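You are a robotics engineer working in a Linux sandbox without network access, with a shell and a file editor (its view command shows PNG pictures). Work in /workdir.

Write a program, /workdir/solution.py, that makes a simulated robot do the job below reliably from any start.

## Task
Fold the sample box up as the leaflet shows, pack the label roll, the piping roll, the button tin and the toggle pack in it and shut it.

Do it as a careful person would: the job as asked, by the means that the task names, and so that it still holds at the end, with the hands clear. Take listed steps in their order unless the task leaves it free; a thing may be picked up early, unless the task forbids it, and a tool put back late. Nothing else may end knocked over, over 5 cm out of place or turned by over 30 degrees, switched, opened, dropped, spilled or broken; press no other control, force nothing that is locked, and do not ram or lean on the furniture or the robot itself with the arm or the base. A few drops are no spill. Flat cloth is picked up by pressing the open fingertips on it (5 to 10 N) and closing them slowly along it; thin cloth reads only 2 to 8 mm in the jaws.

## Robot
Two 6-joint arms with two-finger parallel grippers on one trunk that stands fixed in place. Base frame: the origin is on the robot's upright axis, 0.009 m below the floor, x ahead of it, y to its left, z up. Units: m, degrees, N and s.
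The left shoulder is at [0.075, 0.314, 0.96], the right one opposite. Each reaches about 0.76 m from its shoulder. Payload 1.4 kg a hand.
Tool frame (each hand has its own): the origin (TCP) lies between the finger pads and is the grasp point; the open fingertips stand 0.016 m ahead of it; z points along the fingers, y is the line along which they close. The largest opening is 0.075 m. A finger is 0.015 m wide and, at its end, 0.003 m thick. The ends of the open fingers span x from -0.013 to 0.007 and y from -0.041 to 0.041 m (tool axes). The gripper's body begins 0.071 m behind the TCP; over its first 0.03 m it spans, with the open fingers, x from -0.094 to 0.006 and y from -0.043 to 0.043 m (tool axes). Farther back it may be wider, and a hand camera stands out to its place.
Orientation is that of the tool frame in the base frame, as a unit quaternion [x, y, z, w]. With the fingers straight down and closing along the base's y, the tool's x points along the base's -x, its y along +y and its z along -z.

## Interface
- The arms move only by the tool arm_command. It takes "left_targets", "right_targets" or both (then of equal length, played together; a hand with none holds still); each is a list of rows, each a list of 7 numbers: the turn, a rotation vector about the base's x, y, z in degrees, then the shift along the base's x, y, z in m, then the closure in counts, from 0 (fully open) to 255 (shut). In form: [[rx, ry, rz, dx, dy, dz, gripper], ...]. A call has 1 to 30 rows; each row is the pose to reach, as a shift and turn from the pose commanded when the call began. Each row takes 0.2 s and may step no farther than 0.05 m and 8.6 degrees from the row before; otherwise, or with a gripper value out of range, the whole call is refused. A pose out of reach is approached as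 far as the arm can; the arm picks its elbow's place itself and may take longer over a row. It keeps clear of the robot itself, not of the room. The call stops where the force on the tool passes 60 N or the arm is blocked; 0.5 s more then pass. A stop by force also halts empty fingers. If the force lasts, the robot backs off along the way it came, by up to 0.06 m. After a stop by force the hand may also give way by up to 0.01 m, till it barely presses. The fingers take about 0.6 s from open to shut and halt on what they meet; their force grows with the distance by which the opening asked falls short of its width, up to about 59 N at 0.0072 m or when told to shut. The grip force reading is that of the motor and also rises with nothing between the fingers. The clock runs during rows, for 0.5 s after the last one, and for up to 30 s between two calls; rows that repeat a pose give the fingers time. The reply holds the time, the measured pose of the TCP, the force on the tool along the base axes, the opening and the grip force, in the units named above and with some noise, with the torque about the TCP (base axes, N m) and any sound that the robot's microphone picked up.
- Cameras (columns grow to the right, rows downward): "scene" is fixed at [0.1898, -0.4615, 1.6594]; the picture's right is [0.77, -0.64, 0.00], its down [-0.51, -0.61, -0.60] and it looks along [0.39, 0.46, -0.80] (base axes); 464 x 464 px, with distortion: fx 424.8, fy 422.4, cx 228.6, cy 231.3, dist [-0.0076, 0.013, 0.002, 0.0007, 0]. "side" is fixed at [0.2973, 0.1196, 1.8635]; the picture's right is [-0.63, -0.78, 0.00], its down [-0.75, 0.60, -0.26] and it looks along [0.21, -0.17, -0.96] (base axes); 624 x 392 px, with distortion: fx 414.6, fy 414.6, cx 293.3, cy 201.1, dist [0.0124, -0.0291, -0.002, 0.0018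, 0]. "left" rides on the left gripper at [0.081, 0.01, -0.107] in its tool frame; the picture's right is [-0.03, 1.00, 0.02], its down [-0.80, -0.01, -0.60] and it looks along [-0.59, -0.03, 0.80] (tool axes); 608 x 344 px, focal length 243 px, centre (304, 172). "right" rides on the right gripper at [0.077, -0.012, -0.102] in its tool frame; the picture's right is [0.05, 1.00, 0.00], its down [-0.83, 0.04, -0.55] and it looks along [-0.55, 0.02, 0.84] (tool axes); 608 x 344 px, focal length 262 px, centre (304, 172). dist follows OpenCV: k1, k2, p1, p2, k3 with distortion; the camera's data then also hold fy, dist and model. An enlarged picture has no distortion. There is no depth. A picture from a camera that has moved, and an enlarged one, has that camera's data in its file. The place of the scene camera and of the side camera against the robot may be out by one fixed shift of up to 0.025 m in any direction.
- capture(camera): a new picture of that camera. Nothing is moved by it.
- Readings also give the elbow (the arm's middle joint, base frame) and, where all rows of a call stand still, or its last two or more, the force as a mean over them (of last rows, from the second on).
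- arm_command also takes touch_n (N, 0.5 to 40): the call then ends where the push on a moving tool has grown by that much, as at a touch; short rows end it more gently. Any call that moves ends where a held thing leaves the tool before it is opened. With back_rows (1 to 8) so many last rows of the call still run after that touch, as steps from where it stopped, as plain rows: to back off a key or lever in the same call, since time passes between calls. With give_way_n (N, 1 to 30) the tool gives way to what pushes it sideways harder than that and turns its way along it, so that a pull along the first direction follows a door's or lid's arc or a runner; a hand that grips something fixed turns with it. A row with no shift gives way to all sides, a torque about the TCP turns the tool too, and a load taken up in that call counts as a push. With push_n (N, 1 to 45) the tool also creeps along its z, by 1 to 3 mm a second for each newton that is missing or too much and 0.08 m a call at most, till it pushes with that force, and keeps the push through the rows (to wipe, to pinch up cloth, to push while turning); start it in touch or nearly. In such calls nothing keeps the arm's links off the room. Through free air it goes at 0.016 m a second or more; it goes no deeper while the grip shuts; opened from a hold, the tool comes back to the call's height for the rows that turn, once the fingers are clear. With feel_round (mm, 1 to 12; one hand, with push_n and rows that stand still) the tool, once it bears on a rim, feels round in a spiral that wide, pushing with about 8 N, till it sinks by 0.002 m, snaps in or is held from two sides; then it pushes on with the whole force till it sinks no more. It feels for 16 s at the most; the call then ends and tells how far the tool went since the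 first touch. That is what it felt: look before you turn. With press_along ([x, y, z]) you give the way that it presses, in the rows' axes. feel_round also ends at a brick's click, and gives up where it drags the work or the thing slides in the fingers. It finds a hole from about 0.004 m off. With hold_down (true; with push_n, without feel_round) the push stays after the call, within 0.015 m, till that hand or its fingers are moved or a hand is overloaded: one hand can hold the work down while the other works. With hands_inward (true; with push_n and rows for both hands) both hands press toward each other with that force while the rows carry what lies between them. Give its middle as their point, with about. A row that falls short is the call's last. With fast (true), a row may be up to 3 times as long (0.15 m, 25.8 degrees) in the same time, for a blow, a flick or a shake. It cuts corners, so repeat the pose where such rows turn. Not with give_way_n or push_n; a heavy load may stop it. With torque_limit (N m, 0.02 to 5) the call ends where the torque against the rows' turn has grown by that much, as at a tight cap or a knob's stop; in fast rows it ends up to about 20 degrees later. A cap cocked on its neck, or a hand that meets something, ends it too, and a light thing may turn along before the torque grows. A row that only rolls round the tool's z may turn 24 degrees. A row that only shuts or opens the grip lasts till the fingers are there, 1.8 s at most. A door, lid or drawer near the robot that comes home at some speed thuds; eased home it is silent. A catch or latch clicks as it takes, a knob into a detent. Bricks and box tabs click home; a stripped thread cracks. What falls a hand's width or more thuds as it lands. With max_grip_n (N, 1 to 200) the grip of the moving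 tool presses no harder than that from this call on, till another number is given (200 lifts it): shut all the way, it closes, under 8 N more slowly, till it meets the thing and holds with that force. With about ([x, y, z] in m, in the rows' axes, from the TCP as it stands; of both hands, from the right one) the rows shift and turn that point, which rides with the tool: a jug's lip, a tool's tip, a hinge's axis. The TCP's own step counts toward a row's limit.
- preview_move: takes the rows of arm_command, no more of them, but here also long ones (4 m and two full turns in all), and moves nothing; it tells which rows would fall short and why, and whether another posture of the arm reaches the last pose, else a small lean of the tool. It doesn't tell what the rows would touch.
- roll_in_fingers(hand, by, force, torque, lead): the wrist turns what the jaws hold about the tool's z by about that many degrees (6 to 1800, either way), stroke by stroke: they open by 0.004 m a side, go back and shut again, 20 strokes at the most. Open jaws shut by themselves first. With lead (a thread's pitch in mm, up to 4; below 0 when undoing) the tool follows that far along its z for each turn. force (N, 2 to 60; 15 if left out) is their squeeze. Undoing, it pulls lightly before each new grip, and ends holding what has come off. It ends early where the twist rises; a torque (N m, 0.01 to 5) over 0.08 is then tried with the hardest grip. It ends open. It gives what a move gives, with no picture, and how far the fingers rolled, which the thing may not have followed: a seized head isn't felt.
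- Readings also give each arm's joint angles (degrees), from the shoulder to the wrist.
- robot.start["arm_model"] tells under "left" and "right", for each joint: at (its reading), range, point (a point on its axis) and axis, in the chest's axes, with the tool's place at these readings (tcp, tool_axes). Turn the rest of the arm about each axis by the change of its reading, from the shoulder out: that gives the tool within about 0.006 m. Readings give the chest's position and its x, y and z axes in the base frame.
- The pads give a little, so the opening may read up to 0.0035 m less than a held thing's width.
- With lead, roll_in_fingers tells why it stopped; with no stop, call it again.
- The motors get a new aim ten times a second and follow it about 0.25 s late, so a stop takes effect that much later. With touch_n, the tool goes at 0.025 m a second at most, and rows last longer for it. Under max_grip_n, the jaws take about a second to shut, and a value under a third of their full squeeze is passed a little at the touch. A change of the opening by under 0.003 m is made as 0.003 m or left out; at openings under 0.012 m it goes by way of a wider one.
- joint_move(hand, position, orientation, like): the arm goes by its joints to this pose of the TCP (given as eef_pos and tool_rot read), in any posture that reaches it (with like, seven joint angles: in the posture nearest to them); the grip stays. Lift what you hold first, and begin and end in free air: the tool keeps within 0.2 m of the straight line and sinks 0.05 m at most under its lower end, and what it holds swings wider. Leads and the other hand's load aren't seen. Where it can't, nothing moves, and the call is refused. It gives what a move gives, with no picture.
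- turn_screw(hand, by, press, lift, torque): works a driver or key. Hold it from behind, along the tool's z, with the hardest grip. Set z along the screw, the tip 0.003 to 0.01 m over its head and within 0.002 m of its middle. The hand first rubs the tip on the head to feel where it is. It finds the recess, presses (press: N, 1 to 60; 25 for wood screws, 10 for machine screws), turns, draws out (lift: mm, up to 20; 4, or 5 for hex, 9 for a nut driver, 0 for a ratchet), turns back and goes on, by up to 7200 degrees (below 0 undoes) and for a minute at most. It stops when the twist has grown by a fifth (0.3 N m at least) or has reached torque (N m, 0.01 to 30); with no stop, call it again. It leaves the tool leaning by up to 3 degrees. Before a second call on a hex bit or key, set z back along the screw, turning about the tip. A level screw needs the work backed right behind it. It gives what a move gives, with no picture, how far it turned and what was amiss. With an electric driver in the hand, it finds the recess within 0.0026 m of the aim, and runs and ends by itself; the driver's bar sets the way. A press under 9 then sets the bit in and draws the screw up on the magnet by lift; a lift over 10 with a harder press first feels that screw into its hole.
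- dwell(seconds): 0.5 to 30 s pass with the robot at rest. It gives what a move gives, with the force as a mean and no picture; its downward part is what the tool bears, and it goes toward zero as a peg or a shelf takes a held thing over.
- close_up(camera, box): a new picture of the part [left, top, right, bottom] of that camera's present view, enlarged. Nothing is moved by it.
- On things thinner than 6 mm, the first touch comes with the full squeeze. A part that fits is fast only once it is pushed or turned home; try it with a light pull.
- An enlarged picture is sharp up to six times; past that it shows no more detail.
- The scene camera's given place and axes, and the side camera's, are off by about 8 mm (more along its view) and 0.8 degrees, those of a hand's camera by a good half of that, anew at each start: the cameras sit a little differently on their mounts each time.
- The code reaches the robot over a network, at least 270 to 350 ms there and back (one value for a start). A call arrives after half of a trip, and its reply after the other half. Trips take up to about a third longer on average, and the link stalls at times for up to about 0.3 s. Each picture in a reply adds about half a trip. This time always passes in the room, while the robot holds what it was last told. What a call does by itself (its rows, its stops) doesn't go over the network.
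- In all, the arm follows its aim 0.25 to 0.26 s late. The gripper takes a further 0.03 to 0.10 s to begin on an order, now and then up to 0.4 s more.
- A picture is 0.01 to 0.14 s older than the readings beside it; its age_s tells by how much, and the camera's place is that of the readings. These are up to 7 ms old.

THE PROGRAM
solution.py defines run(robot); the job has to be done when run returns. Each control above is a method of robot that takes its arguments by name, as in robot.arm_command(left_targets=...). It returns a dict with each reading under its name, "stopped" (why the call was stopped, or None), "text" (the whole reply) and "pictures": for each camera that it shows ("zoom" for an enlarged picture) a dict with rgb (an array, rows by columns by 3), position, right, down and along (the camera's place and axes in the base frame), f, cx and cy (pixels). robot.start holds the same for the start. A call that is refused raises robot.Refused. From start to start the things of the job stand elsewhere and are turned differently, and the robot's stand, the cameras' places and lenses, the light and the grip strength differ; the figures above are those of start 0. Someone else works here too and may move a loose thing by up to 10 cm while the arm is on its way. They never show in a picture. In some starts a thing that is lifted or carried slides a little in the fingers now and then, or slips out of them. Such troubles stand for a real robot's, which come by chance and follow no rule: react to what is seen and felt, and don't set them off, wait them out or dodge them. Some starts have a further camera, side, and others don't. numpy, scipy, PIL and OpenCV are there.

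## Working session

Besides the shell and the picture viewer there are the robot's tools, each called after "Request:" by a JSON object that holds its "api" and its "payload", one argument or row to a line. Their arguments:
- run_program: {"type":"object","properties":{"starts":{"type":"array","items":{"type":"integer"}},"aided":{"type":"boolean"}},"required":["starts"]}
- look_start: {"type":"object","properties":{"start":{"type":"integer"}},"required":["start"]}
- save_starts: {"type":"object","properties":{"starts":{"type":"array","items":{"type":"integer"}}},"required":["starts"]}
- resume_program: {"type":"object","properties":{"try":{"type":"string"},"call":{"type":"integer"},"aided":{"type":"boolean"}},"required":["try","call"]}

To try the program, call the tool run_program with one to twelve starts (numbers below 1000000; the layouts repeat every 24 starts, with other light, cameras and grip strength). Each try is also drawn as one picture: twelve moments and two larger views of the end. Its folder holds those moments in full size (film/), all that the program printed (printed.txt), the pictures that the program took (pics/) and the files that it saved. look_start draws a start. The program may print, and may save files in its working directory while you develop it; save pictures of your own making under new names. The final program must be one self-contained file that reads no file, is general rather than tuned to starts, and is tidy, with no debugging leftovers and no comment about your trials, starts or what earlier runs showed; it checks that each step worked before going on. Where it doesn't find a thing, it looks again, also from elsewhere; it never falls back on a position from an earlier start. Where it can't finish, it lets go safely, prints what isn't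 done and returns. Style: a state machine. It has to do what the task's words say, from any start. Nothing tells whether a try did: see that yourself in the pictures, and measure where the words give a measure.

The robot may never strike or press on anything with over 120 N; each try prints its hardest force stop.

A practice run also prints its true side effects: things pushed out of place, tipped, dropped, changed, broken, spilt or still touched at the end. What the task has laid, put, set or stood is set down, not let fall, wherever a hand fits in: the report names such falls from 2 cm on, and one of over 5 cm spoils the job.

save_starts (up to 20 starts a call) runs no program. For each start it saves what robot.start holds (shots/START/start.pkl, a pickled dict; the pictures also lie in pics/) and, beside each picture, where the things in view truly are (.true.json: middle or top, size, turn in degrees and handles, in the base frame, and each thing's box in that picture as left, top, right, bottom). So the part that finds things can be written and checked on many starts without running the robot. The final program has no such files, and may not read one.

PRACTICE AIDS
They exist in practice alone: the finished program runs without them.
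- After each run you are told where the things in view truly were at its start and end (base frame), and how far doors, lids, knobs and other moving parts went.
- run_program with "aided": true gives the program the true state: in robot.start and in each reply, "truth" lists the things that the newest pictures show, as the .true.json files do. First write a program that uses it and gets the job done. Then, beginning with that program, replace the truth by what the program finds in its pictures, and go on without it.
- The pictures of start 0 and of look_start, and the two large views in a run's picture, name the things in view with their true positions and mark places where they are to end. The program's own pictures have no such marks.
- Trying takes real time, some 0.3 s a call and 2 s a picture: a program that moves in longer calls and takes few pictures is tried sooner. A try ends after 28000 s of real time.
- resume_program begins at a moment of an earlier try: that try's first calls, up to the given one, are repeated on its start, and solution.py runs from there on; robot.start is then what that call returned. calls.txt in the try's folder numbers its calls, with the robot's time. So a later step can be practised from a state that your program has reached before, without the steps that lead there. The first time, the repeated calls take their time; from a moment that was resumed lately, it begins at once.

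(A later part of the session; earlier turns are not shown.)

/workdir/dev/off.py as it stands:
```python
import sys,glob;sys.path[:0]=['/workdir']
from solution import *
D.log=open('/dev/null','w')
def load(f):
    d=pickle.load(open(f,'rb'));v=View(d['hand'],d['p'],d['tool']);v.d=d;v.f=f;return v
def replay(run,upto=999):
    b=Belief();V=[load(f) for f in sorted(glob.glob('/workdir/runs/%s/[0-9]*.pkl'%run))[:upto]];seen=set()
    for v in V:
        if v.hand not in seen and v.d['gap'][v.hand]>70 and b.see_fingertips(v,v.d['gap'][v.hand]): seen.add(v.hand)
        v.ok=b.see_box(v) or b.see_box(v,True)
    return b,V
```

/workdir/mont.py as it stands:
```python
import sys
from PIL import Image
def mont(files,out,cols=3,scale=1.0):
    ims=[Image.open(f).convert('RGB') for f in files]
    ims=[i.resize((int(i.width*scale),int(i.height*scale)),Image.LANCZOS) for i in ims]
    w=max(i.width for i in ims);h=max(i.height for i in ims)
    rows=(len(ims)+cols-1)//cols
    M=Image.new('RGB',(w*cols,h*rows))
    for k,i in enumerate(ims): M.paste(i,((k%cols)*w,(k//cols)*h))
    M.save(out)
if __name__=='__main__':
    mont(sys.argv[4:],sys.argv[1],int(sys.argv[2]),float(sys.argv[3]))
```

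Request:
{"api": "run_program", "payload": {
  "starts": [24,26,29,30,32,34,35],
  "aided": true
}}

```text
start 24: the program ran to its end; ended at 1800 s after 669 calls; force stops 0; side effects: none; picture: runs/117_start24/film.png
truly, at the start (base frame, m): sample box middle [0.462, 0.105, 0.75], turned -63.0 degrees; label roll middle [0.498, -0.111, 0.759]; sample box inside top [0.464, 0.106, 0.752], turned -63.0 degrees; piping roll middle [0.482, -0.208, 0.759]; button tin middle [0.45, 0.304, 0.759], turned 62.0 degrees; toggle pack middle [0.584, 0.346, 0.76], turned -33.0 degrees; sample box left side middle [0.413, 0.203, 0.75], turned to 0.0 degrees (shut 90.0, open 0.0); sample box left front ear middle [0.326, 0.159, 0.75], turned to -0.0 degrees (shut 90.0, open 0.0); sample box left back ear middle [0.497, 0.246, 0.75], turned to 0.0 degrees (shut 90.0, open 0.0); sample box front wall middle [0.377, 0.062, 0.75], turned to -0.0 degrees (shut 90.0, open 0.0); sample box wall top middle [0.353, 0.05, 0.75], turned to -0.0 degrees (shut 90.0, open 0.0); sample box inner wall middle [0.33, 0.038, 0.75], turned to -0.0 degrees (shut 90.0, open 0.0); sample box back wall middle [0.547, 0.148, 0.75], turned to -0.0 degrees (shut 90.0, open 0.0); sample box left lid wing middle [0.586, 0.279, 0.75], turned to 0.0 degrees (shut 90.0, open 0.0); sample box right side middle [0.512, 0.006, 0.75], turned to 0.0 degrees (shut 90.0, open 0.0); sample box right front ear middle [0.425, -0.037, 0.75], turned to -0.0 degrees (shut 90.0, open 0.0)
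truly, at the end (base frame, m): sample box middle [0.449, -0.062, 0.75], turned 7.0 degrees; label roll middle [0.413, -0.087, 0.761]; sample box inside top [0.448, -0.061, 0.752], turned 7.0 degrees; piping roll middle [0.489, -0.081, 0.762]; toggle pack middle [0.41, -0.041, 0.763], turned 7.0 degrees; sample box wall top middle [0.457, -0.13, 0.797], turned to 87.0 degrees (shut 90.0, open 0.0); sample box front wall middle [0.458, -0.134, 0.774], turned to 89.4 degrees (shut 90.0, open 0.0); sample box inner wall middle [0.457, -0.126, 0.774], turned to 92.1 degrees (shut 90.0, open 0.0); sample box lid flap middle [0.456, -0.122, 0.771], turned to 84.4 degrees (shut 90.0, open 0.0); sample box left front ear middle [0.4, -0.137, 0.774], turned to 89.6 degrees (shut 90.0, open 0.0); sample box right front ear middle [0.514, -0.123, 0.774], turned to 89.6 degrees (shut 90.0, open 0.0); sample box lid middle [0.448, -0.055, 0.794], turned to 95.3 degrees (shut 90.0, open 0.0); sample box left lid wing middle [0.37, -0.067, 0.776], turned to 99.8 degrees (shut 90.0, open 0.0); sample box left side middle [0.363, -0.073, 0.774], turned to 89.7 degrees (shut 90.0, open 0.0); sample box right lid wing middle [0.527, -0.047, 0.776], turned to 98.9 degrees (shut 90.0, open 0.0); sample box right side middle [0.534, -0.051, 0.774], turned to 90.0 degrees (shut 90.0, open 0.0)
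truly, parts that move: sample box left side turns from 90 (shut) to 0 (open) degrees: 0 at the start, 0 to 142.5 on the way, 89.7 at the end; sample box left front ear turns from 90 (shut) to 0 (open) degrees: -0 at the start, -17.9 to 150.2 on the way, 89.6 at the end; sample box left back ear turns from 90 (shut) to 0 (open) degrees: 0 at the start, -17.9 to 153.6 on the way, 89.4 at the end; sample box front wall turns from 90 (shut) to 0 (open) degrees: -0 at the start, -0 to 90.9 on the way, 89.4 at the end; sample box wall top turns from 90 (shut) to 0 (open) degrees: -0 at the start, -0 to 97.6 on the way, 87 at the end; sample box inner wall turns from 90 (shut) to 0 (open) degrees: -0 at the start, -0 to 108.3 on the way, 92.1 at the end; sample box back wall turns from 90 (shut) to 0 (open) degrees: -0 at the start, -0.8 to 90.7 on the way, 87.5 at the end; sample box left lid wing turns from 90 (shut) to 0 (open) degrees: 0 at the start, 0 to 169.7 on the way, 99.8 at the end

start 26: the program ran to its end; ended at 1720 s after 643 calls; force stops 0; side effects: none; picture: runs/117_start26/film.png
truly, at the start (base frame, m): sample box middle [0.395, -0.072, 0.741], turned -75.0 degrees; label roll middle [0.477, 0.178, 0.75]; sample box inside top [0.397, -0.071, 0.742], turned -75.0 degrees; piping roll middle [0.305, 0.258, 0.75]; button tin middle [0.242, -0.261, 0.749], turned 76.0 degrees; toggle pack middle [0.202, -0.356, 0.749], turned -4.0 degrees; sample box left front ear middle [0.273, 0.01, 0.741], turned to -0.0 degrees (shut 90.0, open 0.0); sample box left side middle [0.367, 0.035, 0.741], turned to 0.0 degrees (shut 90.0, open 0.0); sample box front wall middle [0.303, -0.096, 0.741], turned to -0.0 degrees (shut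 90.0, open 0.0); sample box wall top middle [0.277, -0.103, 0.741], turned to -0.0 degrees (shut 90.0, open 0.0); sample box right front ear middle [0.33, -0.203, 0.741], turned to -0.0 degrees (shut 90.0, open 0.0); sample box inner wall middle [0.252, -0.11, 0.741], turned to 0.0 degrees (shut 90.0, open 0.0); sample box left back ear middle [0.459, 0.059, 0.741], turned to 0.0 degrees (shut 90.0, open 0.0); sample box right side middle [0.424, -0.178, 0.741], turned to 0.0 degrees (shut 90.0, open 0.0); sample box back wall middle [0.487, -0.047, 0.741], turned to -0.0 degrees (shut 90.0, open 0.0); sample box right back ear middle [0.515, -0.153, 0.741], turned to 0.0 degrees (shut 90.0, open 0.0)
truly, at the end (base frame, m): sample box middle [0.398, -0.071, 0.741], turned -2.0 degrees; piping roll middle [0.362, -0.034, 0.753]; toggle pack middle [0.433, -0.1, 0.752], turned 177.0 degrees; sample box left front ear middle [0.338, -0.138, 0.765], turned to 89.6 degrees (shut 90.0, open 0.0); sample box wall top middle [0.395, -0.14, 0.788], turned to 84.2 degrees (shut 90.0, open 0.0); sample box front wall middle [0.395, -0.143, 0.765], turned to 89.4 degrees (shut 90.0, open 0.0); sample box inner wall middle [0.396, -0.136, 0.766], turned to 94.9 degrees (shut 90.0, open 0.0); sample box lid flap middle [0.396, -0.132, 0.766], turned to 86.0 degrees (shut 90.0, open 0.0); sample box left side middle [0.311, -0.068, 0.765], turned to 89.6 degrees (shut 90.0, open 0.0); sample box left lid wing middle [0.319, -0.064, 0.769], turned to 99.4 degrees (shut 90.0, open 0.0); leaflet middle [0.595, -0.503, 0.872], turned -102.0 degrees; sample box lid middle [0.398, -0.064, 0.787], turned to 93.6 degrees (shut 90.0, open 0.0); sample box left back ear middle [0.34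, -0.001, 0.765], turned to 89.4 degrees (shut 90.0, open 0.0); sample box right lid wing middle [0.479, -0.07, 0.769], turned to 93.5 degrees (shut 90.0, open 0.0); sample box right side middle [0.485, -0.075, 0.765], turned to 89.7 degrees (shut 90.0, open 0.0); sample box back wall middle [0.401, 0.001, 0.765], turned to 87.4 degrees (shut 90.0, open 0.0)
truly, parts that move: sample box left front ear turns from 90 (shut) to 0 (open) degrees: -0 at the start, -2.2 to 148.9 on the way, 89.6 at the end; sample box left side turns from 90 (shut) to 0 (open) degrees: 0 at the start, 0 to 135.5 on the way, 89.6 at the end; sample box front wall turns from 90 (shut) to 0 (open) degrees: -0 at the start, -0 to 91.1 on the way, 89.4 at the end; sample box wall top turns from 90 (shut) to 0 (open) degrees: -0 at the start, -0 to 97.5 on the way, 84.2 at the end; sample box right front ear turns from 90 (shut) to 0 (open) degrees: -0 at the start, -15.6 to 149.8 on the way, 89.6 at the end; sample box inner wall turns from 90 (shut) to 0 (open) degrees: 0 at the start, 0 to 105.1 on the way, 94.9 at the end; sample box left back ear turns from 90 (shut) to 0 (open) degrees: 0 at the start, -2.2 to 154.2 on the way, 89.4 at the end; sample box right side turns from 90 (shut) to 0 (open) degrees: 0 at the start, 0 to 141.7 on the way, 89.7 at the end

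start 29: the program ran to its end; ended at 1697 s after 613 calls; force stops 0; side effects: none; picture: runs/117_start29/film.png
truly, at the start (base frame, m): sample box middle [0.415, -0.014, 0.74], turned -107.0 degrees; label roll middle [0.584, 0.181, 0.749]; sample box inside top [0.417, -0.014, 0.742], turned -107.0 degrees; piping roll middle [0.396, -0.407, 0.748]; button tin middle [0.453, 0.201, 0.749], turned -133.0 degrees; toggle pack middle [0.341, -0.236, 0.749], turned -10.0 degrees; sample box right side middle [0.383, -0.119, 0.74], turned to 0.0 degrees (shut 90.0, open 0.0); sample box right front ear middle [0.29, -0.091, 0.74], turned to -0.0 degrees (shut 90.0, open 0.0); sample box right back ear middle [0.474, -0.146, 0.74], turned to 0.0 degrees (shut 90.0, open 0.0); sample box front wall middle [0.324, 0.013, 0.74], turned to -0.0 degrees (shut 90.0, open 0.0); sample box wall top middle [0.298, 0.021, 0.74], turned to -0.0 degrees (shut 90.0, open 0.0); sample box right lid wing middle [0.567, -0.163, 0.74], turned to 0.0 degrees (shut 90.0, open 0.0); sample box back wall middle [0.506, -0.041, 0.74], turned to -0.0 degrees (shut 90.0, open 0.0); sample box inner wall middle [0.273, 0.029, 0.74], turned to 0.0 degrees (shut 90.0, open 0.0); sample box lid middle [0.592, -0.067, 0.74], turned to -0.0 degrees (shut 90.0, open 0.0); sample box left side middle [0.447, 0.092, 0.74], turned to 0.0 degrees (shut 90.0, open 0.0)
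truly, at the end (base frame, m): sample box middle [0.399, -0.058, 0.74], turned -2.0 degrees; sample box inside top [0.399, -0.057, 0.742], turned -2.0 degrees; piping roll middle [0.361, -0.074, 0.751]; button tin middle [0.363, -0.021, 0.752], turned 149.0 degrees; toggle pack middle [0.432, -0.084, 0.752], turned 176.0 degrees; sample box left front ear middle [0.338, -0.124, 0.764], turned to 89.6 degrees (shut 90.0, open 0.0); sample box wall top middle [0.396, -0.127, 0.788], turned to 84.5 degrees (shut 90.0, open 0.0); sample box front wall middle [0.396, -0.13, 0.764], turned to 89.4 degrees (shut 90.0, open 0.0); sample box inner wall middle [0.396, -0.123, 0.765], turned to 94.5 degrees (shut 90.0, open 0.0); sample box lid flap middle [0.396, -0.119, 0.762], turned to 87.5 degrees (shut 90.0, open 0.0); sample box right front ear middle [0.453, -0.129, 0.764], turned to 89.6 degrees (shut 90.0, open 0.0); sample box left side middle [0.312, -0.055, 0.764], turned to 89.5 degrees (shut 90.0, open 0.0); sample box left lid wing middle [0.319, -0.052, 0.767], turned to 98.3 degrees (shut 90.0, open 0.0); sample box lid middle [0.399, -0.053, 0.784], turned to 92.7 degrees (shut 90.0, open 0.0); sample box back wall middle [0.402, 0.013, 0.764], turned to 90.0 degrees (shut 90.0, open 0.0); sample box right lid wing middle [0.479, -0.059, 0.767], turned to 97.2 degrees (shut 90.0, open 0.0)
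truly, parts that move: sample box right side turns from 90 (shut) to 0 (open) degrees: 0 at the start, 0 to 138.2 on the way, 88.9 at the end; sample box right front ear turns from 90 (shut) to 0 (open) degrees: -0 at the start, -7.7 to 148.8 on the way, 89.6 at the end; sample box right back ear turns from 90 (shut) to 0 (open) degrees: 0 at the start, -7.6 to 153.6 on the way, 89.7 at the end; sample box front wall turns from 90 (shut) to 0 (open) degrees: -0 at the start, -0 to 91.4 on the way, 89.4 at the end; sample box wall top turns from 90 (shut) to 0 (open) degrees: -0 at the start, -0 to 96.8 on the way, 84.5 at the end; sample box right lid wing turns from 90 (shut) to 0 (open) degrees: 0 at the start, 0 to 164.8 on the way, 97.2 at the end; sample box back wall turns from 90 (shut) to 0 (open) degrees: -0 at the start, -1 to 90.6 on the way, 90 at the end; sample box inner wall turns from 90 (shut) to 0 (open) degrees: 0 at the start, 0 to 104.6 on the way, 94.5 at the end

start 30: the program ran to its end; ended at 828 s after 295 calls; force stops 0; side effects: none; picture: runs/117_start30/film.png
truly, at the start (base frame, m): sample box middle [0.48, -0.082, 0.746], turned -54.0 degrees; label roll middle [0.549, -0.304, 0.754]; sample box inside top [0.481, -0.081, 0.747], turned -54.0 degrees; piping roll middle [0.63, 0.17, 0.753]; button tin middle [0.373, 0.173, 0.753], turned 82.0 degrees; toggle pack middle [0.402, -0.308, 0.754], turned -110.0 degrees; sample box inner wall middle [0.36, -0.17, 0.746], turned to 0.0 degrees (shut 90.0, open 0.0); sample box wall top middle [0.381, -0.155, 0.746], turned to -0.0 degrees (shut 90.0, open 0.0); sample box front wall middle [0.403, -0.139, 0.746], turned to -0.0 degrees (shut 90.0,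 open 0.0); sample box right front ear middle [0.466, -0.229, 0.746], turned to -0.0 degrees (shut 90.0, open 0.0); sample box left side middle [0.415, 0.006, 0.746], turned to 0.0 degrees (shut 90.0, open 0.0); sample box left front ear middle [0.336, -0.051, 0.746], turned to -0.0 degrees (shut 90.0, open 0.0); sample box left back ear middle [0.492, 0.062, 0.746], turned to 0.0 degrees (shut 90.0, open 0.0); sample box right side middle [0.545, -0.171, 0.746], turned to 0.0 degrees (shut 90.0, open 0.0); sample box left lid wing middle [0.573, 0.109, 0.746], turned to 0.0 degrees (shut 90.0, open 0.0); sample box back wall middle [0.557, -0.026, 0.746], turned to -0.0 degrees (shut 90.0, open 0.0)
truly, at the end (base frame, m): sample box middle [0.429, 0.037, 0.746], turned -100.0 degrees; label roll middle [0.509, -0.301, 0.754]; sample box inside top [0.43, 0.037, 0.747], turned -100.0 degrees; piping roll middle [0.528, 0.362, 0.753]; button tin middle [0.403, 0.359, 0.753], turned 115.0 degrees; toggle pack middle [0.402, -0.308, 0.754], turned -110.0 degrees; sample box left front ear middle [0.372, 0.106, 0.77], turned to 89.6 degrees (shut 90.0, open 0.0); sample box left side middle [0.444, 0.123, 0.769], turned to 88.9 degrees (shut 90.0, open 0.0); sample box wall top middle [0.361, 0.05, 0.793], turned to 84.6 degrees (shut 90.0, open 0.0); sample box front wall middle [0.358, 0.05, 0.769], turned to 89.4 degrees (shut 90.0, open 0.0); sample box inner wall middle [0.365, 0.049, 0.77], turned to 94.5 degrees (shut 90.0, open 0.0); sample box right side middle [0.413, -0.048, 0.769], turned to 88.9 degrees (shut 90.0, open 0.0); sample box left back ear middle [0.506, 0.085, 0.77], turned to 91.0 degrees (shut 90.0, open 0.0); sample box right front ear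 middle [0.351, -0.007, 0.77], turned to 89.6 degrees (shut 90.0, open 0.0); sample box right back ear middle [0.487, -0.035, 0.77], turned to 84.9 degrees (shut 90.0, open 0.0)
truly, parts that move: sample box inner wall turns from 90 (shut) to 0 (open) degrees: 0 at the start, 0 to 107.5 on the way, 94.5 at the end; sample box wall top turns from 90 (shut) to 0 (open) degrees: -0 at the start, -0 to 97.5 on the way, 84.6 at the end; sample box front wall turns from 90 (shut) to 0 (open) degrees: -0 at the start, -0 to 91.4 on the way, 89.4 at the end; sample box right front ear turns from 90 (shut) to 0 (open) degrees: -0 at the start, -0 to 148.1 on the way, 89.6 at the end; sample box left side turns from 90 (shut) to 0 (open) degrees: 0 at the start, 0 to 137.9 on the way, 88.9 at the end; sample box left front ear turns from 90 (shut) to 0 (open) degrees: -0 at the start, -7 to 148.3 on the way, 89.6 at the end; sample box left back ear turns from 90 (shut) to 0 (open) degrees: 0 at the start, -7 to 155.4 on the way, 91 at the end; sample box right side turns from 90 (shut) to 0 (open) degrees: 0 at the start, 0 to 138.8 on the way, 88.9 at the end

start 32: the program ran to its end; ended at 1761 s after 634 calls; force stops 0; side effects: none; picture: runs/117_start32/film.png
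truly, at the start (base frame, m): sample box middle [0.456, -0.117, 0.738], turned -123.0 degrees; label roll middle [0.535, 0.099, 0.747]; sample box inside top [0.457, -0.118, 0.74], turned -123.0 degrees; piping roll middle [0.34, -0.315, 0.747]; button tin middle [0.535, -0.464, 0.747], turned 4.0 degrees; toggle pack middle [0.376, 0.151, 0.746], turned 140.0 degrees; sample box right front ear middle [0.314, -0.157, 0.738], turned to -0.0 degrees (shut 90.0, open 0.0); sample box right side middle [0.396, -0.21, 0.738], turned to 0.0 degrees (shut 90.0, open 0.0); sample box right back ear middle [0.476, -0.261, 0.738], turned to 0.0 degrees (shut 90.0, open 0.0); sample box front wall middle [0.375, -0.066, 0.738], turned to -0.0 degrees (shut 90.0, open 0.0); sample box wall top middle [0.353, -0.051, 0.738], turned to -0.0 degrees (shut 90.0, open 0.0); sample box inner wall middle [0.33, -0.037, 0.738], turned to 0.0 degrees (shut 90.0, open 0.0); sample box back wall middle [0.536, -0.169, 0.738], turned to -0.0 degrees (shut 90.0, open 0.0); sample box right lid wing middle [0.56, -0.303, 0.738], turned to 0.0 degrees (shut 90.0, open 0.0); sample box left front ear middle [0.433, 0.028, 0.738], turned to -0.0 degrees (shut 90.0, open 0.0); sample box left side middle [0.515, -0.024, 0.738], turned to 0.0 degrees (shut 90.0, open 0.0)
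truly, at the end (base frame, m): sample box middle [0.399, -0.061, 0.738], turned -1.0 degrees; label roll middle [0.429, -0.036, 0.75]; sample box inside top [0.399, -0.06, 0.74], turned -1.0 degrees; piping roll middle [0.362, -0.08, 0.75]; button tin middle [0.436, -0.078, 0.75], turned -160.0 degrees; toggle pack middle [0.369, -0.024, 0.749], turned 176.0 degrees; sample box left front ear middle [0.34, -0.129, 0.762], turned to 89.6 degrees (shut 90.0, open 0.0); sample box wall top middle [0.397, -0.13, 0.786], turned to 85.6 degrees (shut 90.0, open 0.0); sample box front wall middle [0.397, -0.133, 0.762], turned to 89.4 degrees (shut 90.0, open 0.0); sample box inner wall middle [0.398, -0.126, 0.763], turned to 93.5 degrees (shut 90.0, open 0.0); sample box lid flap middle [0.398, -0.122, 0.764], turned to 86.3 degrees (shut 90.0, open 0.0); sample box right front ear middle [0.454, -0.131, 0.761], turned to 89.6 degrees (shut 90.0, open 0.0); sample box left side middle [0.312, -0.06, 0.762], turned to 90.1 degrees (shut 90.0, open 0.0); sample box left lid wing middle [0.32, -0.056, 0.767], turned to 99.3 degrees (shut 90.0, open 0.0); sample box lid middle [0.399, -0.054, 0.784], turned to 93.3 degrees (shut 90.0, open 0.0); sample box left back ear middle [0.34, 0.008, 0.762], turned to 89.4 degrees (shut 90.0, open 0.0)
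truly, parts that move: sample box right front ear turns from 90 (shut) to 0 (open) degrees: -0 at the start, -10.9 to 149.1 on the way, 89.6 at the end; sample box right side turns from 90 (shut) to 0 (open) degrees: 0 at the start, 0 to 139.7 on the way, 90.8 at the end; sample box right back ear turns from 90 (shut) to 0 (open) degrees: 0 at the start, -10.9 to 153.7 on the way, 89.4 at the end; sample box front wall turns from 90 (shut) to 0 (open) degrees: -0 at the start, -0 to 91.4 on the way, 89.4 at the end; sample box wall top turns from 90 (shut) to 0 (open) degrees: -0 at the start, -0 to 97.5 on the way, 85.6 at the end; sample box inner wall turns from 90 (shut) to 0 (open) degrees: 0 at the start, 0 to 99.6 on the way, 93.5 at the end; sample box back wall turns from 90 (shut) to 0 (open) degrees: -0 at the start, -0.9 to 90.6 on the way, 87.4 at the end; sample box right lid wing turns from 90 (shut) to 0 (open) degrees: 0 at the start, 0 to 167 on the way, 98.4 at the end

start 34: the program ran to its end; ended at 2117 s after 793 calls; force stops 0; side effects: trim toggles is still touched; picture: runs/117_start34/film.png
truly, at the start (base frame, m): sample box middle [0.397, 0.045, 0.732], turned -85.0 degrees; label roll middle [0.398, 0.234, 0.74]; sample box inside top [0.398, 0.045, 0.733], turned -85.0 degrees; piping roll middle [0.46, -0.33, 0.74]; button tin middle [0.245, 0.232, 0.74], turned 116.0 degrees; toggle pack middle [0.421, -0.2, 0.74], turned -164.0 degrees; sample box left front ear middle [0.29, 0.146, 0.732], turned to -0.0 degrees (shut 90.0, open 0.0); sample box right front ear middle [0.309, -0.073, 0.732], turned to -0.0 degrees (shut 90.0, open 0.0); sample box left side middle [0.387, 0.155, 0.732], turned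 to 0.0 degrees (shut 90.0, open 0.0); sample box front wall middle [0.302, 0.036, 0.732], turned to -0.0 degrees (shut 90.0, open 0.0); sample box wall top middle [0.275, 0.034, 0.732], turned to -0.0 degrees (shut 90.0, open 0.0); sample box inner wall middle [0.249, 0.032, 0.732], turned to 0.0 degrees (shut 90.0, open 0.0); sample box right side middle [0.406, -0.065, 0.732], turned to 0.0 degrees (shut 90.0, open 0.0); sample box left back ear middle [0.481, 0.163, 0.732], turned to 0.0 degrees (shut 90.0, open 0.0); sample box back wall middle [0.492, 0.053, 0.732], turned to -0.0 degrees (shut 90.0, open 0.0); sample box right back ear middle [0.501, -0.056, 0.732], turned to 0.0 degrees (shut 90.0, open 0.0)
truly, at the end (base frame, m): sample box middle [0.489, 0.077, 0.732], turned -44.0 degrees; label roll middle [0.53, 0.071, 0.743]; sample box inside top [0.49, 0.078, 0.733], turned -44.0 degrees; piping roll middle [0.449, 0.084, 0.743]; button tin middle [0.487, 0.125, 0.743], turned 60.0 degrees; toggle pack middle [0.425, -0.04, 0.799], turned 134.0 degrees; sample box wall top middle [0.442, 0.028, 0.779], turned to 86.9 degrees (shut 90.0, open 0.0); sample box front wall middle [0.44, 0.025, 0.755], turned to 89.3 degrees (shut 90.0, open 0.0); sample box inner wall middle [0.444, 0.03, 0.756], turned to 92.2 degrees (shut 90.0, open 0.0); sample box right front ear middle [0.516, -0.061, 0.753], turned to -64.1 degrees (shut 90.0, open 0.0); sample box left front ear middle [0.401, 0.067, 0.755], turned to 89.6 degrees (shut 90.0, open 0.0); sample box right side middle [0.553, 0.016, 0.755], turned to 84.7 degrees (shut 90.0, open 0.0); sample box left side middle [0.427, 0.137, 0.755], turned to 90.5 degrees (shut 90.0, open 0.0); sample box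 right back ear middle [0.582, 0.083, 0.757], turned to 89.5 degrees (shut 90.0, open 0.0); sample box left back ear middle [0.493, 0.167, 0.755], turned to 90.6 degrees (shut 90.0, open 0.0); sample box back wall middle [0.551, 0.141, 0.748], turned to 43.1 degrees (shut 90.0, open 0.0)
truly, parts that move: sample box left front ear turns from 90 (shut) to 0 (open) degrees: -0 at the start, -11.8 to 149.5 on the way, 89.6 at the end; sample box right front ear turns from 90 (shut) to 0 (open) degrees: -0 at the start, -91.9 to 148.4 on the way, -64.1 at the end; sample box left side turns from 90 (shut) to 0 (open) degrees: 0 at the start, 0 to 140.1 on the way, 90.5 at the end; sample box front wall turns from 90 (shut) to 0 (open) degrees: -0 at the start, -0 to 91.5 on the way, 89.3 at the end; sample box wall top turns from 90 (shut) to 0 (open) degrees: -0 at the start, -4.1 to 98.2 on the way, 86.9 at the end; sample box inner wall turns from 90 (shut) to 0 (open) degrees: 0 at the start, -1.4 to 102.5 on the way, 92.2 at the end; sample box right side turns from 90 (shut) to 0 (open) degrees: 0 at the start, 0 to 138.5 on the way, 84.7 at the end; sample box left back ear turns from 90 (shut) to 0 (open) degrees: 0 at the start, -11.8 to 154.5 on the way, 90.6 at the end

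start 35: the program ran to its end; ended at 1982 s after 682 calls; force stops 0; side effects: none; picture: runs/117_start35/film.png
truly, at the start (base frame, m): sample box middle [0.559, 0.123, 0.742], turned 146.0 degrees; label roll middle [0.358, 0.287, 0.751]; sample box inside top [0.558, 0.121, 0.744], turned 146.0 degrees; piping roll middle [0.339, 0.141, 0.75]; button tin middle [0.535, -0.245, 0.75], turned 101.0 degrees; toggle pack middle [0.355, -0.246, 0.75], turned 117.0 degrees; sample box right back ear middle [0.415, 0.105, 0.742], turned to 0.0 degrees (shut 90.0, open 0.0); sample box right side middle [0.467, 0.184, 0.742], turned to 0.0 degrees (shut 90.0, open 0.0); sample box right lid wing middle [0.371, 0.022, 0.742], turned to 0.0 degrees (shut 90.0, open 0.0); sample box right front ear middle [0.521, 0.265, 0.742], turned to -0.0 degrees (shut 90.0, open 0.0); sample box lid flap middle [0.408, -0.102, 0.742], turned to 0.0 degrees (shut 90.0, open 0.0); sample box back wall middle [0.506, 0.044, 0.742], turned to -0.0 degrees (shut 90.0, open 0.0); sample box lid middle [0.456, -0.031, 0.742], turned to 0.0 degrees (shut 90.0, open 0.0); sample box front wall middle [0.612, 0.202, 0.742], turned to -0.0 degrees (shut 90.0, open 0.0); sample box wall top middle [0.627, 0.224, 0.742], turned to -0.0 degrees (shut 90.0, open 0.0); sample box left lid wing middle [0.537, -0.089, 0.742], turned to 0.0 degrees (shut 90.0, open 0.0)
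truly, at the end (base frame, m): sample box middle [0.389, -0.048, 0.742], turned 0.0 degrees; label roll middle [0.434, -0.017, 0.754]; piping roll middle [0.348, -0.013, 0.753]; button tin middle [0.353, -0.067, 0.753], turned 94.0 degrees; toggle pack middle [0.422, -0.071, 0.753], turned -1.0 degrees; sample box left front ear middle [0.331, -0.116, 0.766], turned to 89.6 degrees (shut 90.0, open 0.0); sample box wall top middle [0.389, -0.117, 0.789], turned to 86.0 degrees (shut 90.0, open 0.0); sample box front wall middle [0.389, -0.12, 0.766], turned to 89.4 degrees (shut 90.0, open 0.0); sample box inner wall middle [0.389, -0.113, 0.767], turned to 93.1 degrees (shut 90.0, open 0.0); sample box lid flap middle [0.389, -0.108, 0.77], turned to 86.8 degrees (shut 90.0, open 0.0); sample box right front ear middle [0.446, -0.117, 0.766], turned to 89.6 degrees (shut 90.0, open 0.0); sample box left side middle [0.303, -0.047, 0.766], turned to 89.5 degrees (shut 90.0, open 0.0); sample box left lid wing middle [0.31, -0.043, 0.771], turned to 99.3 degrees (shut 90.0, open 0.0); sample box lid middle [0.389, -0.041, 0.789], turned to 92.8 degrees (shut 90.0, open 0.0); sample box left back ear middle [0.33, 0.021, 0.766], turned to 89.4 degrees (shut 90.0, open 0.0); sample box right lid wing middle [0.469, -0.044, 0.771], turned to 98.2 degrees (shut 90.0, open 0.0)
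truly, parts that move: sample box right back ear turns from 90 (shut) to 0 (open) degrees: 0 at the start, -0.1 to 154.7 on the way, 89.4 at the end; sample box right side turns from 90 (shut) to 0 (open) degrees: 0 at the start, 0 to 134.1 on the way, 89.9 at the end; sample box right lid wing turns from 90 (shut) to 0 (open) degrees: 0 at the start, 0 to 166.6 on the way, 98.2 at the end; sample box right front ear turns from 90 (shut) to 0 (open) degrees: -0 at the start, -0.1 to 149.5 on the way, 89.6 at the end; sample box lid flap turns from 90 (shut) to 0 (open) degrees: 0 at the start, 0 to 117.4 on the way, 86.8 at the end; sample box back wall turns from 90 (shut) to 0 (open) degrees: -0 at the start, -0.9 to 90.6 on the way, 87.4 at the end; sample box lid turns from 90 (shut) to 0 (open) degrees: 0 at the start, -0.1 to 92.8 on the way, 92.8 at the end; sample box front wall turns from 90 (shut) to 0 (open) degrees: -0 at the start, -0 to 91.4 on the way, 89.4 at the end
```

```bash
cd /workdir && ./sm 117
```

```text
117_start24 |survey@0 |clear_table@26 !(toggle pack is not between fingers) |sides@112 r:rs8 -0 17 35 56 l:ls8 0 18 35 54 |ears@194 miss242 miss242 miss242 !(box is not where it was) miss262 miss262 |front@281 |wings@341 l:rw0 0 18 46 l:lw8 0 20 44 |flap@413 l:f8 -0 19 44 |raise_back@448 miss490 |pack@491 |shut@613 miss626 |None@662 t1786
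117_start26 |survey@0 |clear_table@26 !(button tin is not between fingers) |sides@115 r:rs8 0 17 35 54 r:ls8 0 19 35 53 |ears@180 |front@249 stop280 stop298 |wings@314 l:rw0 0 18 38 l:lw0 0 21 46 |flap@392 l:f8 -0 19 45 |raise_back@427 miss447 |pack@470 |shut@586 miss599 |None@635 t1703
117_start29 |survey@0 |clear_table@26 |sides@80 l:ls16 0 14 31 52 r:rs16 0 15 34 57 |ears@153 |front@222 stop269 stop273 stop276 |wings@289 l:rw8 -0 16 40 l:lw0 0 15 35 |flap@367 l:f8 -0 16 38 |raise_back@402 |pack@445 |shut@557 miss570 |None@605 t1679
117_start30 |survey@0 |clear_table@26 |sides@60 r:ls8 -0 16 28 43 r:rs16 -0 17 36 57 |ears@133 miss147 |front@200 |wings@259 !(left hand cannot reach its work) !(left hand cannot reach its work) !(left hand cannot reach its work) !(left hand cannot reach its work) !(left hand cannot reach its work) t812
117_start32 |survey@0 miss10 miss12 |clear_table@26 stop62 |sides@81 l:ls8 -0 14 32 55 l:rs8 -0 14 33 56 77 |ears@172 |front@239 stop288 |wings@301 l:rw0 0 19 42 l:lw8 -0 12 30 61 miss381 miss381 miss381 !(box is not where it was) |flap@392 l:f8 -0 16 39 |raise_back@426 miss469 |pack@469 miss532 |shut@575 |None@626 t1744
117_start34 |survey@0 |clear_table@26 |sides@86 r:rs16 -0 15 32 53 l:ls8 -0 15 35 55 |ears@160 |front@227 stop273 stop279 !(front wall's tabs did not click) miss311 !(front wall's tabs did not click) stop440 stop444 |wings@459 l:rw8 -0 l:rw0 17 43 l:lw0 0 12 29 62 miss544 miss544 miss544 !(box is not where it was) |flap@555 l:f8 -0 16 41 |raise_back@589 miss631 |pack@632 miss748 miss748 miss748 !(box is not where it was) !(right hand cannot reach its work) t2028
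117_start35 |survey@0 |clear_table@26 |sides@91 miss99 miss99 r:rs8 -0 15 32 50 l:ls8 -0 16 33 56 |ears@192 |front@259 |wings@319 l:rw0 0 12 23 50 l:lw0 -0 11 16 10 24 47 |flap@424 l:f8 0 15 41 |raise_back@459 |pack@502 |shut@625 miss639 |None@674 t1964
```

```bash
cd /workdir; grep -E "^(259|26[0-9]) |TROUBLE" runs/117_start30/log.txt | cut -c1-150 | head -14; python3 dev/dry.py 117_start30/state259 2>&1 | tail -1 | cut -c1-300; grep -E "^(2[5-9][0-9]|30[0-2]) " runs/117_start34/log.txt | sed 's/  */ /g' | cut -c1-150 | head -60
```

```text
259 SEE r  q0.96 moved [-1 -1  0] err [-11  -2   1   0] rbe+4
260 carry:20 | 
TROUBLE the left hand cannot reach its work
261 let_go:5 l[-125  -41   77] g0/43 | 
262 let_go:5 | 
263 let_go:14 l[-125  -41   77] g0/43 | 
264 let_go:16 | 
265 let_go:17 | 
266 view_from:3 | 
267 SEE l  q0.97 moved [2 0 0] err [-11  -1   1   0] rbe+4
268 find_box:8 | 
269 view_from:3 | 
TROUBLE the left hand cannot reach its work
TROUBLE the left hand cannot reach its work
117_start30/state259 TROUBLE the left hand cannot reach its work ['fold_wings:1555', 'crease_any:1639', 'bring:1974', 'bring:1180', 'carry:1225', 'take:1118', 'visit:1099', 'travel:949', 'go:861'] fold_wings t4
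250 tip_front:11 r[ 46 -63 72] g0/37 F[ 0 3 -1] | iw=8 lfe=96 wt=11 box[423 13 732 -75 0]
251 tip_front:11 r[ 47 -59 67] g0/37 F[ 0 4 -2] | lfe=110 rfe=94 wt=14 box[425 13 732 -74 0]
252 tip_front:11 r[ 47 -57 64] g0/37 F[-1 5 -3] | lfe=112 box[428 14 732 -73 0]
253 tip_front:11 r[ 48 -55 64] g0/37 F[-1 6 -4] | lfe=113
254 tip_front:13 r[ 46 -65 61] g0/38 F[ 0 2 -2] | lfe=104 wt=9
255 tip_front:14 [102 -52 26] r[ 49 -60 61] g64/0 F[ 0 2 -2] | lfe=99 rfe=92 wt=11
256 tip_front:15 [ 92 -55 24] r[ 50 -61 59] g56/2 F[-2 1 -2] | iw=10 rfe=96 rs=86 wt=12
257 tip_front:16 [ 90 -53 23] r[ 48 -59 59] g56/3 F[-3 3 -1] | box[430 16 732 -72 0]
258 tip_front:16 [ 84 -46 27] r[ 44 -52 56] g49/2 F[-5 5 -2] | iw=8 rs=88 box[434 26 732 -71 0]
259 tip_front:16 [ 84 -45 30] r[ 44 -52 54] g47/2 F[-4 5 -3] | iw=6 lfe=102 rfe=102
260 tip_front:16 [ 83 -45 32] r[ 43 -52 51] g44/4 F[-4 5 -4] | lfe=103 ls=92 rfe=103
261 tip_front:16 [ 83 -45 31] r[ 43 -52 50] g45/5 F[-3 4 -4] | 
262 pinch_front:3 r[ 44 -58 35] g58/0 F[ 0 0 -4] | iw=9 rfe=101 wt=11
263 pinch_front:4 r[ 59 -57 36] g0/40 F[ 0 0 -4] | 
264 pinch_front:5 r[ 65 -65 33] g60/1 F[ 0 0 -4] | iw=7 wt=9
265 pinch_front:6 r[ 86 -63 32] g60/0 F[ 0 0 -4] | iw=-1 lfe=102 rfe=90 rs=86 wt=-2 box[430 29 732 -73 0]
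266 pinch_front:7 r[ 81 -74 30] g60/0 F[ 0 0 -4] | fw=80 rfe=88 rs=82 box[427 31 732 -75 0]
267 pinch_front:8 r[ 80 -69 28] g60/0 F[-3 2 -2] | fw=86 wt=-4
268 pinch_front:8 r[ 71 -63 29] g59/0 F[-7 4 -1] | fw=89 rfe=93 box[426 41 732 -76 0]
269 pinch_front:8 r[ 64 -57 28] g59/0 F[-10 5 -2] | rfe=99 box[428 48 732 -75 0]
270 pinch_front:8 r[ 64 -57 28] g59/0 F[-12 7 -4] | 
271 pinch_front:8 r[ 64 -57 28] g59/0 F[-12 6 -4] | 
272 pinch_front:11 r[ 60 -67 17] g33/5 F[ 0 0 -8] | fw=55 iw=12 rfe=87 wt=13
273 pinch_front:12 r[ 56 -62 17] g30/1 F[-2 2 -9] | fw=59 iw=10 rfe=101 rs=88 row 3 (right hand): left the tool; the commanded pose is now the measu
274 pinch_front:12 | 
275 pinch_front:12 | 
276 pinch_front:12 l[-114 41 22] g2/52 F[ 0 -2 -20] r[ 56 -62 16] g28/0 F[-2 2 -9] | fw=60
277 pinch_front:12 r[ 54 -61 15] g27/0 F[ -3 4 -13] | rfe=105 rs=89
278 pinch_front:12 r[ 53 -60 15] g26/0 F[ -4 5 -15] | fw=59 iw=11 wt=16
279 pinch_front:13 r[ 53 -56 19] g8/5 F[ 0 0 -3] | fw=75 iw=2 rfe=112 rs=92 wt=9 row 10 (right hand): left the tool; the commanded pose is now the mea
280 pinch_front:13 | box[430 47 732 -75 0]
281 pinch_front:13 | 
282 pinch_front:13 l[-114 42 22] g2/53 F[ 0 -2 -20] r[ 52 -56 18] g8/5 F[ 0 0 -3] | 
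283 pinch_front:14 r[ 52 -56 18] g8/6 F[ 0 0 -3] | 
284 fold_front:21 l[-113 42 24] g2/52 | 
285 fold_front:22 l[-102 39 23] g26/2 | bw=2 fw=82 lfe=95 rfe=116 wt=4 box[436 48 734 -77 2]
286 fold_front:23 l[-140 29 75] g25/0 | iw=0 lfe=88 ls=83 rfe=118 box[438 52 738 -77 3]
287 lock_front:3 l[-89 -74 55] g0/40 | box[444 42 735 -77 2]
288 lock_front:4 l[-88 -84 2] g0/40 F[ 0 0 -16] | box[444 50 736 -78 2]
289 lock_front:7 r[ 48 -49 19] g13/1 F[ 0 0 -3] | fw=70 iw=3 rfe=98 rs=85 wt=7 box[447 46 732 -80 0]
290 lock_front:7 r[ 46 -44 22] g3/24 F[ 0 0 -3] | fw=80 iw=1 rfe=107 wt=4 box[447 52 733 -78 1]
291 lock_front:7 r[ 46 -47 20] g13/1 F[ 0 0 -3] | fw=70 iw=3 rfe=93 rs=83 wt=7 box[449 48 732 -80 0]
292 lock_front:7 r[ 44 -41 23] g2/52 F[ 0 0 -3] | fw=81 iw=0 rfe=107 wt=4 box[448 54 733 -77 1]
293 lock_front:7 r[ 46 -47 20] g13/1 F[ 0 0 -3] | bw=0 fw=70 iw=3 rfe=92 wt=7 box[450 48 732 -80 0]
294 lock_front:7 r[ 43 -42 22] g3/17 F[ 0 0 -3] | fw=79 rfe=107 wt=5 box[449 53 732 -78 1]
295 lock_front:7 r[ 45 -48 20] g12/1 F[ 0 0 -3] | fw=68 iw=5 rfe=89 wt=9 box[450 47 732 -81 0]
296 lock_front:7 r[ 43 -42 23] g3/12 F[ 0 0 -3] | fw=79 iw=2 rfe=106 wt=4 box[449 53 733 -78 1]
297 lock_front:7 r[ 44 -47 20] g11/2 F[ 0 0 -3] | fw=69 iw=5 rfe=89 wt=9 box[450 48 732 -80 0]
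298 lock_front:7 r[ 43 -42 23] g3/10 F[ 0 0 -3] | fw=79 iw=2 rfe=106 rs=81 wt=4 box[449 53 733 -78 1]
299 lock_front:8 r[ 47 -26 17] g75/0 F[ 0 0 -3] | fw=52 rfe=87 box[465 54 732 -76 0]
300 lock_front:9 l[-125 -37 76] g0/40 | fw=46 rfe=90 box[495 32 732 -91 0]
301 lock_front:10 | fw=43 rfe=87 box[491 30 732 -91 0]
302 let_go:5 l[-125 -38 76] g0/40 | 
```

```bash
cd /workdir && grep -E "^(23[4-9]|24[0-9]) " runs/117_start34/log.txt | sed 's/  */ /g' | cut -c1-150; for r in runs/11[67]* runs/110*; do echo ${r#runs/} $(grep -E "tip_front:(10|11) " $r/log.txt | head -6 | sed -E 's/.*r\[ *[0-9]+ +(-?[0-9]+) +([0-9]+)\].*F\[ *-?[0-9]+ +(-?[0-9]+) +(-?[0-9]+)\](.*)/\1,\2 F\3,\4\5/; s/(lfe|rfe|ls|rs|lbe|rbe|fw|bw)=-?[0-9]+//g; s/box.*/B/;s/\|//' | tr '\n' ';'); done | sed 's/ ;/;/g'
```

```text
234 press_front:7 | 
235 press_front:8 l[-87 -35 7] g2/53 | fw=22 box[422 11 733 -76 1]
236 release:1 l[-88 -36 8] g40/0 | ls=83
237 visit:3 l[-87 -36 91] g40/0 | 
238 SEE l q0.99 moved [ 1 -1 0] err [-4 1 4 0]
238 BRING True [418. 12. -76.] l[27,22,6,33,8] r[12,16,49,34,39,49] all 6 crowd 0
239 visit:3 l[-89 28 77] g40/0 | 
240 SEE l q0.98 moved [0 0 0] err [-4 1 4 0]
241 take:4 l[-87 26 21] g40/0 | 
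242 take:5 l[-86 27 20] g2/52 | ls=91
243 fold_front:16 l[-86 29 23] g2/52 F[ 0 -2 -20] | 
244 visit:3 r[ 47 -184 76] g0/38 | 
245 SEE r q0.99 moved [0 3 1] err [-4 -1 4 0]
246 tip_front:8 r[ 48 -170 15] g0/37 F[0 1 0] | 
247 tip_front:10 r[ 47 -67 78] g0/37 F[0 2 0] | fw=90 iw=5 lfe=90 rfe=91 wt=6
248 tip_front:10 r[ 47 -67 78] g0/38 F[0 2 0] | 
249 tip_front:11 r[ 46 -66 75] g0/37 F[0 2 0] | wt=8
116_start25 -94,73 F2,0 iw=6 wt=7;-68,75 F2,0;-66,74 F2,0;-63,72 F2,-1 iw=7 wt=11;-58,70 F4,-1 iw=11 wt=17;-49,64 F5,-3 wt=44;
116_start27 -67,79 F2,0 iw=5 wt=7;-67,79 F2,0;-64,78 F2,0 iw=7 wt=10;-57,76 F3,-2 iw=12 wt=18;-46,68 F3,-4 wt=44;-45,65 F3,-4 wt=50;
116_start28 -67,76 F2,0 iw=5 wt=6;-67,76 F2,0;-65,75 F2,0;-61,72 F2,-1 iw=8 wt=12;-55,69 F3,-2 iw=11 wt=24;-49,65 F4,-3 wt=40;
116_start33 -68,77 F2,0 iw=5 wt=6;-67,77 F2,0;-66,76 F2,0 wt=8;-59,75 F3,-1 iw=11 wt=16;-50,69 F3,-3 wt=36;-47,66 F4,-4 wt=46;
116_start34
116_start55 -67,79 F2,0 iw=5 wt=6;-67,79 F2,0;-64,79 F2,0 iw=7 wt=10;-58,77 F2,-1 iw=12 wt=17;-49,71 F3,-3 wt=38;-44,64 F4,-4 wt=55;
117_start24 -66,80 F2,0 iw=6 wt=7;-66,80 F2,0;-62,79 F2,0 iw=8 wt=11;-57,78 F2,-2 iw=12 wt=16;-45,69 F3,-4 wt=44;-43,67 F3,-4 wt=50;
117_start26 -68,76 F2,0 iw=6 wt=6;-68,76 F2,0;-66,76 F2,0 wt=8;-63,74 F3,-1 iw=8 wt=12;-56,70 F4,-3 iw=11 wt=30;-49,63 F5,-5 wt=52;
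117_start29 -67,79 F2,0 iw=5 wt=6;-67,79 F2,0;-65,77 F2,0;-62,74 F3,-1 iw=8 wt=12;-55,70 F4,-3 iw=11 wt=26;-49,65 F5,-4 wt=44;
117_start30 -68,76 F2,0 iw=5 wt=6;-68,76 F2,0;-66,75 F2,0 wt=8;-64,71 F3,-1 iw=7 wt=11;-60,70 F4,-1 iw=10 wt=16;-52,65 F5,-3 wt=39;
117_start32 -67,78 F2,0 iw=5 wt=6;-67,78 F2,0;-65,76 F2,0 wt=8;-61,74 F2,-1 iw=9 wt=13;-54,70 F3,-2 iw=11 wt=27;-49,67 F4,-3 wt=40;
117_start34 -67,78 F2,0 iw=5 wt=6;-67,78 F2,0;-66,75 F2,0 wt=8;-63,72 F3,-1 iw=8 wt=11 B;-59,67 F4,-2 wt=14 B;-57,64 F5,-3 B;
117_start35 -67,78 F2,0 iw=5 wt=6;-67,78 F2,0;-66,75 F2,0;-61,73 F3,-1 iw=9 wt=13;-55,69 F3,-2 iw=11 wt=26;-50,65 F4,-3 wt=40;
110_start0 -82,80 F2,0 iw=8 wt=9;-63,80 F2,0 iw=6 wt=7;-61,79 F2,0 iw=7 wt=10;-56,77 F2,-2 iw=11 wt=14;-44,70 F3,-4 wt=38;-41,66 F2,-4 wt=48;
110_start2 -68,77 F2,0 iw=6 wt=6;-68,77 F2,0;-66,76 F2,0;-60,75 F3,-1 iw=11 wt=15;-49,68 F4,-3 wt=41;-45,63 F4,-4 wt=54;
110_start31 -67,79 F2,0 iw=5 wt=6;-67,79 F2,0;-65,78 F2,0 wt=9;-58,77 F3,-2 iw=12 wt=17;-48,70 F3,-3 wt=40;-44,66 F4,-4 wt=51;
110_start4 -67,77 F2,0 iw=5 wt=6;-67,77 F2,0;-65,75 F2,0 wt=8;-64,72 F2,-1 wt=10;-59,69 F4,-1 iw=10 wt=16;-54,66 F5,-2 wt=32;
110_start5 -68,76 F2,0 iw=5 wt=6;-68,76 F2,0;-66,75 F2,0 wt=8;-63,73 F2,-1 iw=8 wt=12;-56,70 F4,-2 iw=11 wt=24;-48,63 F5,-4 wt=50;
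110_start6 -97,72 F2,0 iw=6 wt=7;-69,75 F2,0 B;-67,75 F2,0;-63,73 F3,0 iw=9 wt=13;-56,70 F4,-2 iw=11 wt=25;-49,64 F5,-4 wt=50;
```

```bash
cd /workdir; for r in runs/11[067]*; do grep -E "tip_front:13 " $r/log.txt | head -1 | sed -E 's/.*r\[ *[0-9]+ +(-?[0-9]+) +([0-9]+)\].*/\1,\2/' ; done | tr '\n' ' '; echo; for r in runs/11[067]*; do grep -E "tip_front:16 " $r/log.txt | sed -n 5p | sed -E 's/.*r\[ *[0-9]+ +(-?[0-9]+) +([0-9]+)\].*/\1,\2/' ; done | tr '\n' ' '; echo;  for r in runs/11[067]*; do grep -E "pinch_front:4 " $r/log.txt | head -1 | sed -E 's/.*r\[ *[0-9]+ +(-?[0-9]+) +([0-9]+)\].*/\1,\2/' ; done | tr '\n' ' '; echo; grep -E "^(7[2-5][0-9]) " runs/117_start34/log.txt | grep -E "box|MISS|SEE" | sed 's/  */ /g' | cut -c1-120 | head; grep -B1 -A1 "check_packed" runs/117*/log.txt | grep SIGHT | sed 's/.*start//;s/.log.txt-[0-9]* SIGHT//;s/\[[^]]*\]//' | awk '{printf "%s %s %s %s%s%s; ",$1,substr($2,1,3),$4,$5,$6,$7}'; echo; for s in 24 26; do grep -B7 "not between" runs/117_start$s/log.txt | sed 's/  */ /g' | cut -c1-100; done
```

```text
-47,72 -50,68 -48,70 -48,71 -54,68 -54,68 -55,68 -48,71 -56,68 -51,70 -48,70 -47,71 -54,68 -55,69 -54,70 -53,68 -65,61 -57,67 
-34,52 -35,47 -35,45 -35,49 -42,60 -41,54 -42,59 -33,47 -40,49 -34,51 -35,52 -35,50 282 tip_front:16 |  -33,49 -41,50 -38,52 -52,50 -39,52 
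-32,53 -32,48 -34,49 -32,47 -33,47 -35,55 -33,47 -31,50 -32,48 -33,50 -34,48 -30,49 -35,52 -34,49 -35,48 -32,49 -57,36 -33,49 
740 SEE l q0.98 moved [0 0 0] err [-2 -1 3 0] rfe+150 rbe+3 lbe+3
742 put:4 r[ 38 -20 11] g39/7 F[ 0 0 -2] | bw=44 box[479 68 732 -46 0]
743 put:8 r[ 38 -20 12] g50/0 F[ 0 0 -2] | box[484 72 732 -45 0] right hand out of reach, approached as far as the arm c
748 MISS r q0.00 moved [0 0 0] err [-72 -63 3 -5] rfe+151 rbe+3 lbe+3 lw-4
748 MISS r q0.00 moved [0 0 0] err [-72 -63 3 -5] rfe+151 rbe+3 lbe+3 lw-4
748 MISS r search q0.52 moved [0 0 0] err [-72 -63 3 -5] rfe+151 rbe+3 lbe+3 lw-4
755 SEE l q1.00 moved [ -3 -75 0] err [-4 1 3 0] lbe+3 lw-5
756 find_box:8 | 
758 SEE r q0.94 moved [-3 0 0] err [-3 0 3 0] rfe+151 lbe+3 lw-5
759 find_box:8 | 
24 but 0.84 [7.911.6]; 24 tog 0.44 [6.10.4]; 24 lab 0.60 [4.710.3]; 24 pip 0.70 [6.310.7]; 26 lab 0.84 [-4.915.8]; 26 pip 0.71 [-7.815.6]; 26 but 0.86 [-7.410.8]; 26 tog 0.76 [-6.210.6]; 29 lab 0.79 [-3.65.8]; 29 but 0.74 [-6.84.3]; 29 pip 0.66 [-6.12.9]; 29 tog 0.74 [-5.11.9]; 32 lab 0.77 [1.74.5]; 32 tog 0.75 [0.83.9]; 32 pip 0.71 [0.24.6]; 32 but 0.81 [2.53.3]; 34 lab 0.86 [1.12.9]; 34 but 0.86 [-2.32.1]; 34 pip 0.64 [-1.21.7]; 35 lab 0.81 [2.6-5.7]; 35 pip 0.73 [0.6-5.9]; 35 but 0.80 [-0.3-5.5]; 35 tog 0.47 [-0.2-7.4]; 
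49 pick:3 | 
50 find:4 l[-158 215 52] g75/0 | 
51 SIGHT toggle pack 0.44 [574. 371.] [-10. 25.]
52 pick:6 l[-166 226 18] g75/1 | 
53 nip:4 l[-169 220 4] g59/8 | 
54 nip:5 l[-169 220 4] g59/8 | 
55 nip:7 l[-168 220 8] g59/8 | 
TROUBLE the toggle pack is not between the fingers
== clear_table 61 t144
62 find:4 r[ 146 -197 54] g75/0 | 
63 SIGHT button tin 0.80 [ 235. -255.] [-7. 6.]
64 pick:6 r[ 145 -199 3] g75/0 | 
65 clasp:3 r[ 144 -199 2] g0/12 | 
66 clasp:5 r[ 145 -200 5] g0/13 | 
67 clasp:6 r[ 145 -200 5] g0/13 | 
TROUBLE the button tin is not between the fingers
```

```bash
cd /workdir && grep -E "^(74[1-7]|76[0-4]) " runs/117_start34/log.txt | sed 's/  */ /g' | cut -c1-250 | head -14; grep "SIGHT toggle" runs/117_start24/log.txt | head -3; python3 mont.py /tmp/m.png 2 0.8 runs/117_start34/{740,748}.png runs/117_start24/051.png runs/117_start35/$(grep -A1 check_packed runs/117_start35/log.txt | grep "SIGHT toggle" | awk '{print $1-1}').png
```

```text
741 convey:3 r[ 40 -126 62] g39/6 | 
742 put:4 r[ 38 -20 11] g39/7 F[ 0 0 -2] | bw=44 box[479 68 732 -46 0]
743 put:8 r[ 38 -20 12] g50/0 F[ 0 0 -2] | box[484 72 732 -45 0] right hand out of reach, approached as far as the arm can: row 1 (row 1: the arm can't take that pose from this posture; short by 0.0 m and 3.0 degrees)
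744 put:8 | 
745 put:8 | 
746 put:9 r[ 38 -20 67] g50/0 | 
747 pack_thing:11 r[ 40 -126 82] g50/0 | 
760 find:4 r[ 25 -118 52] g75/0 | 
761 SIGHT toggle pack 0.66 [418.4 -30.8] [-3.6 -0.8]
762 pick:6 r[ 29 -118 7] g75/0 | rfe=-64 box[489 77 732 -44 0]
763 nip:4 r[ 29 -119 3] g51/0 | 
764 nip:5 r[ 29 -119 3] g48/0 | 
26 SIGHT toggle pack 0.89 [578. 356.] [-6. 10.]
51 SIGHT toggle pack 0.44 [574. 371.] [-10.  25.]
68 SIGHT toggle pack 0.82 [575. 361.] [-5. 12.]
```

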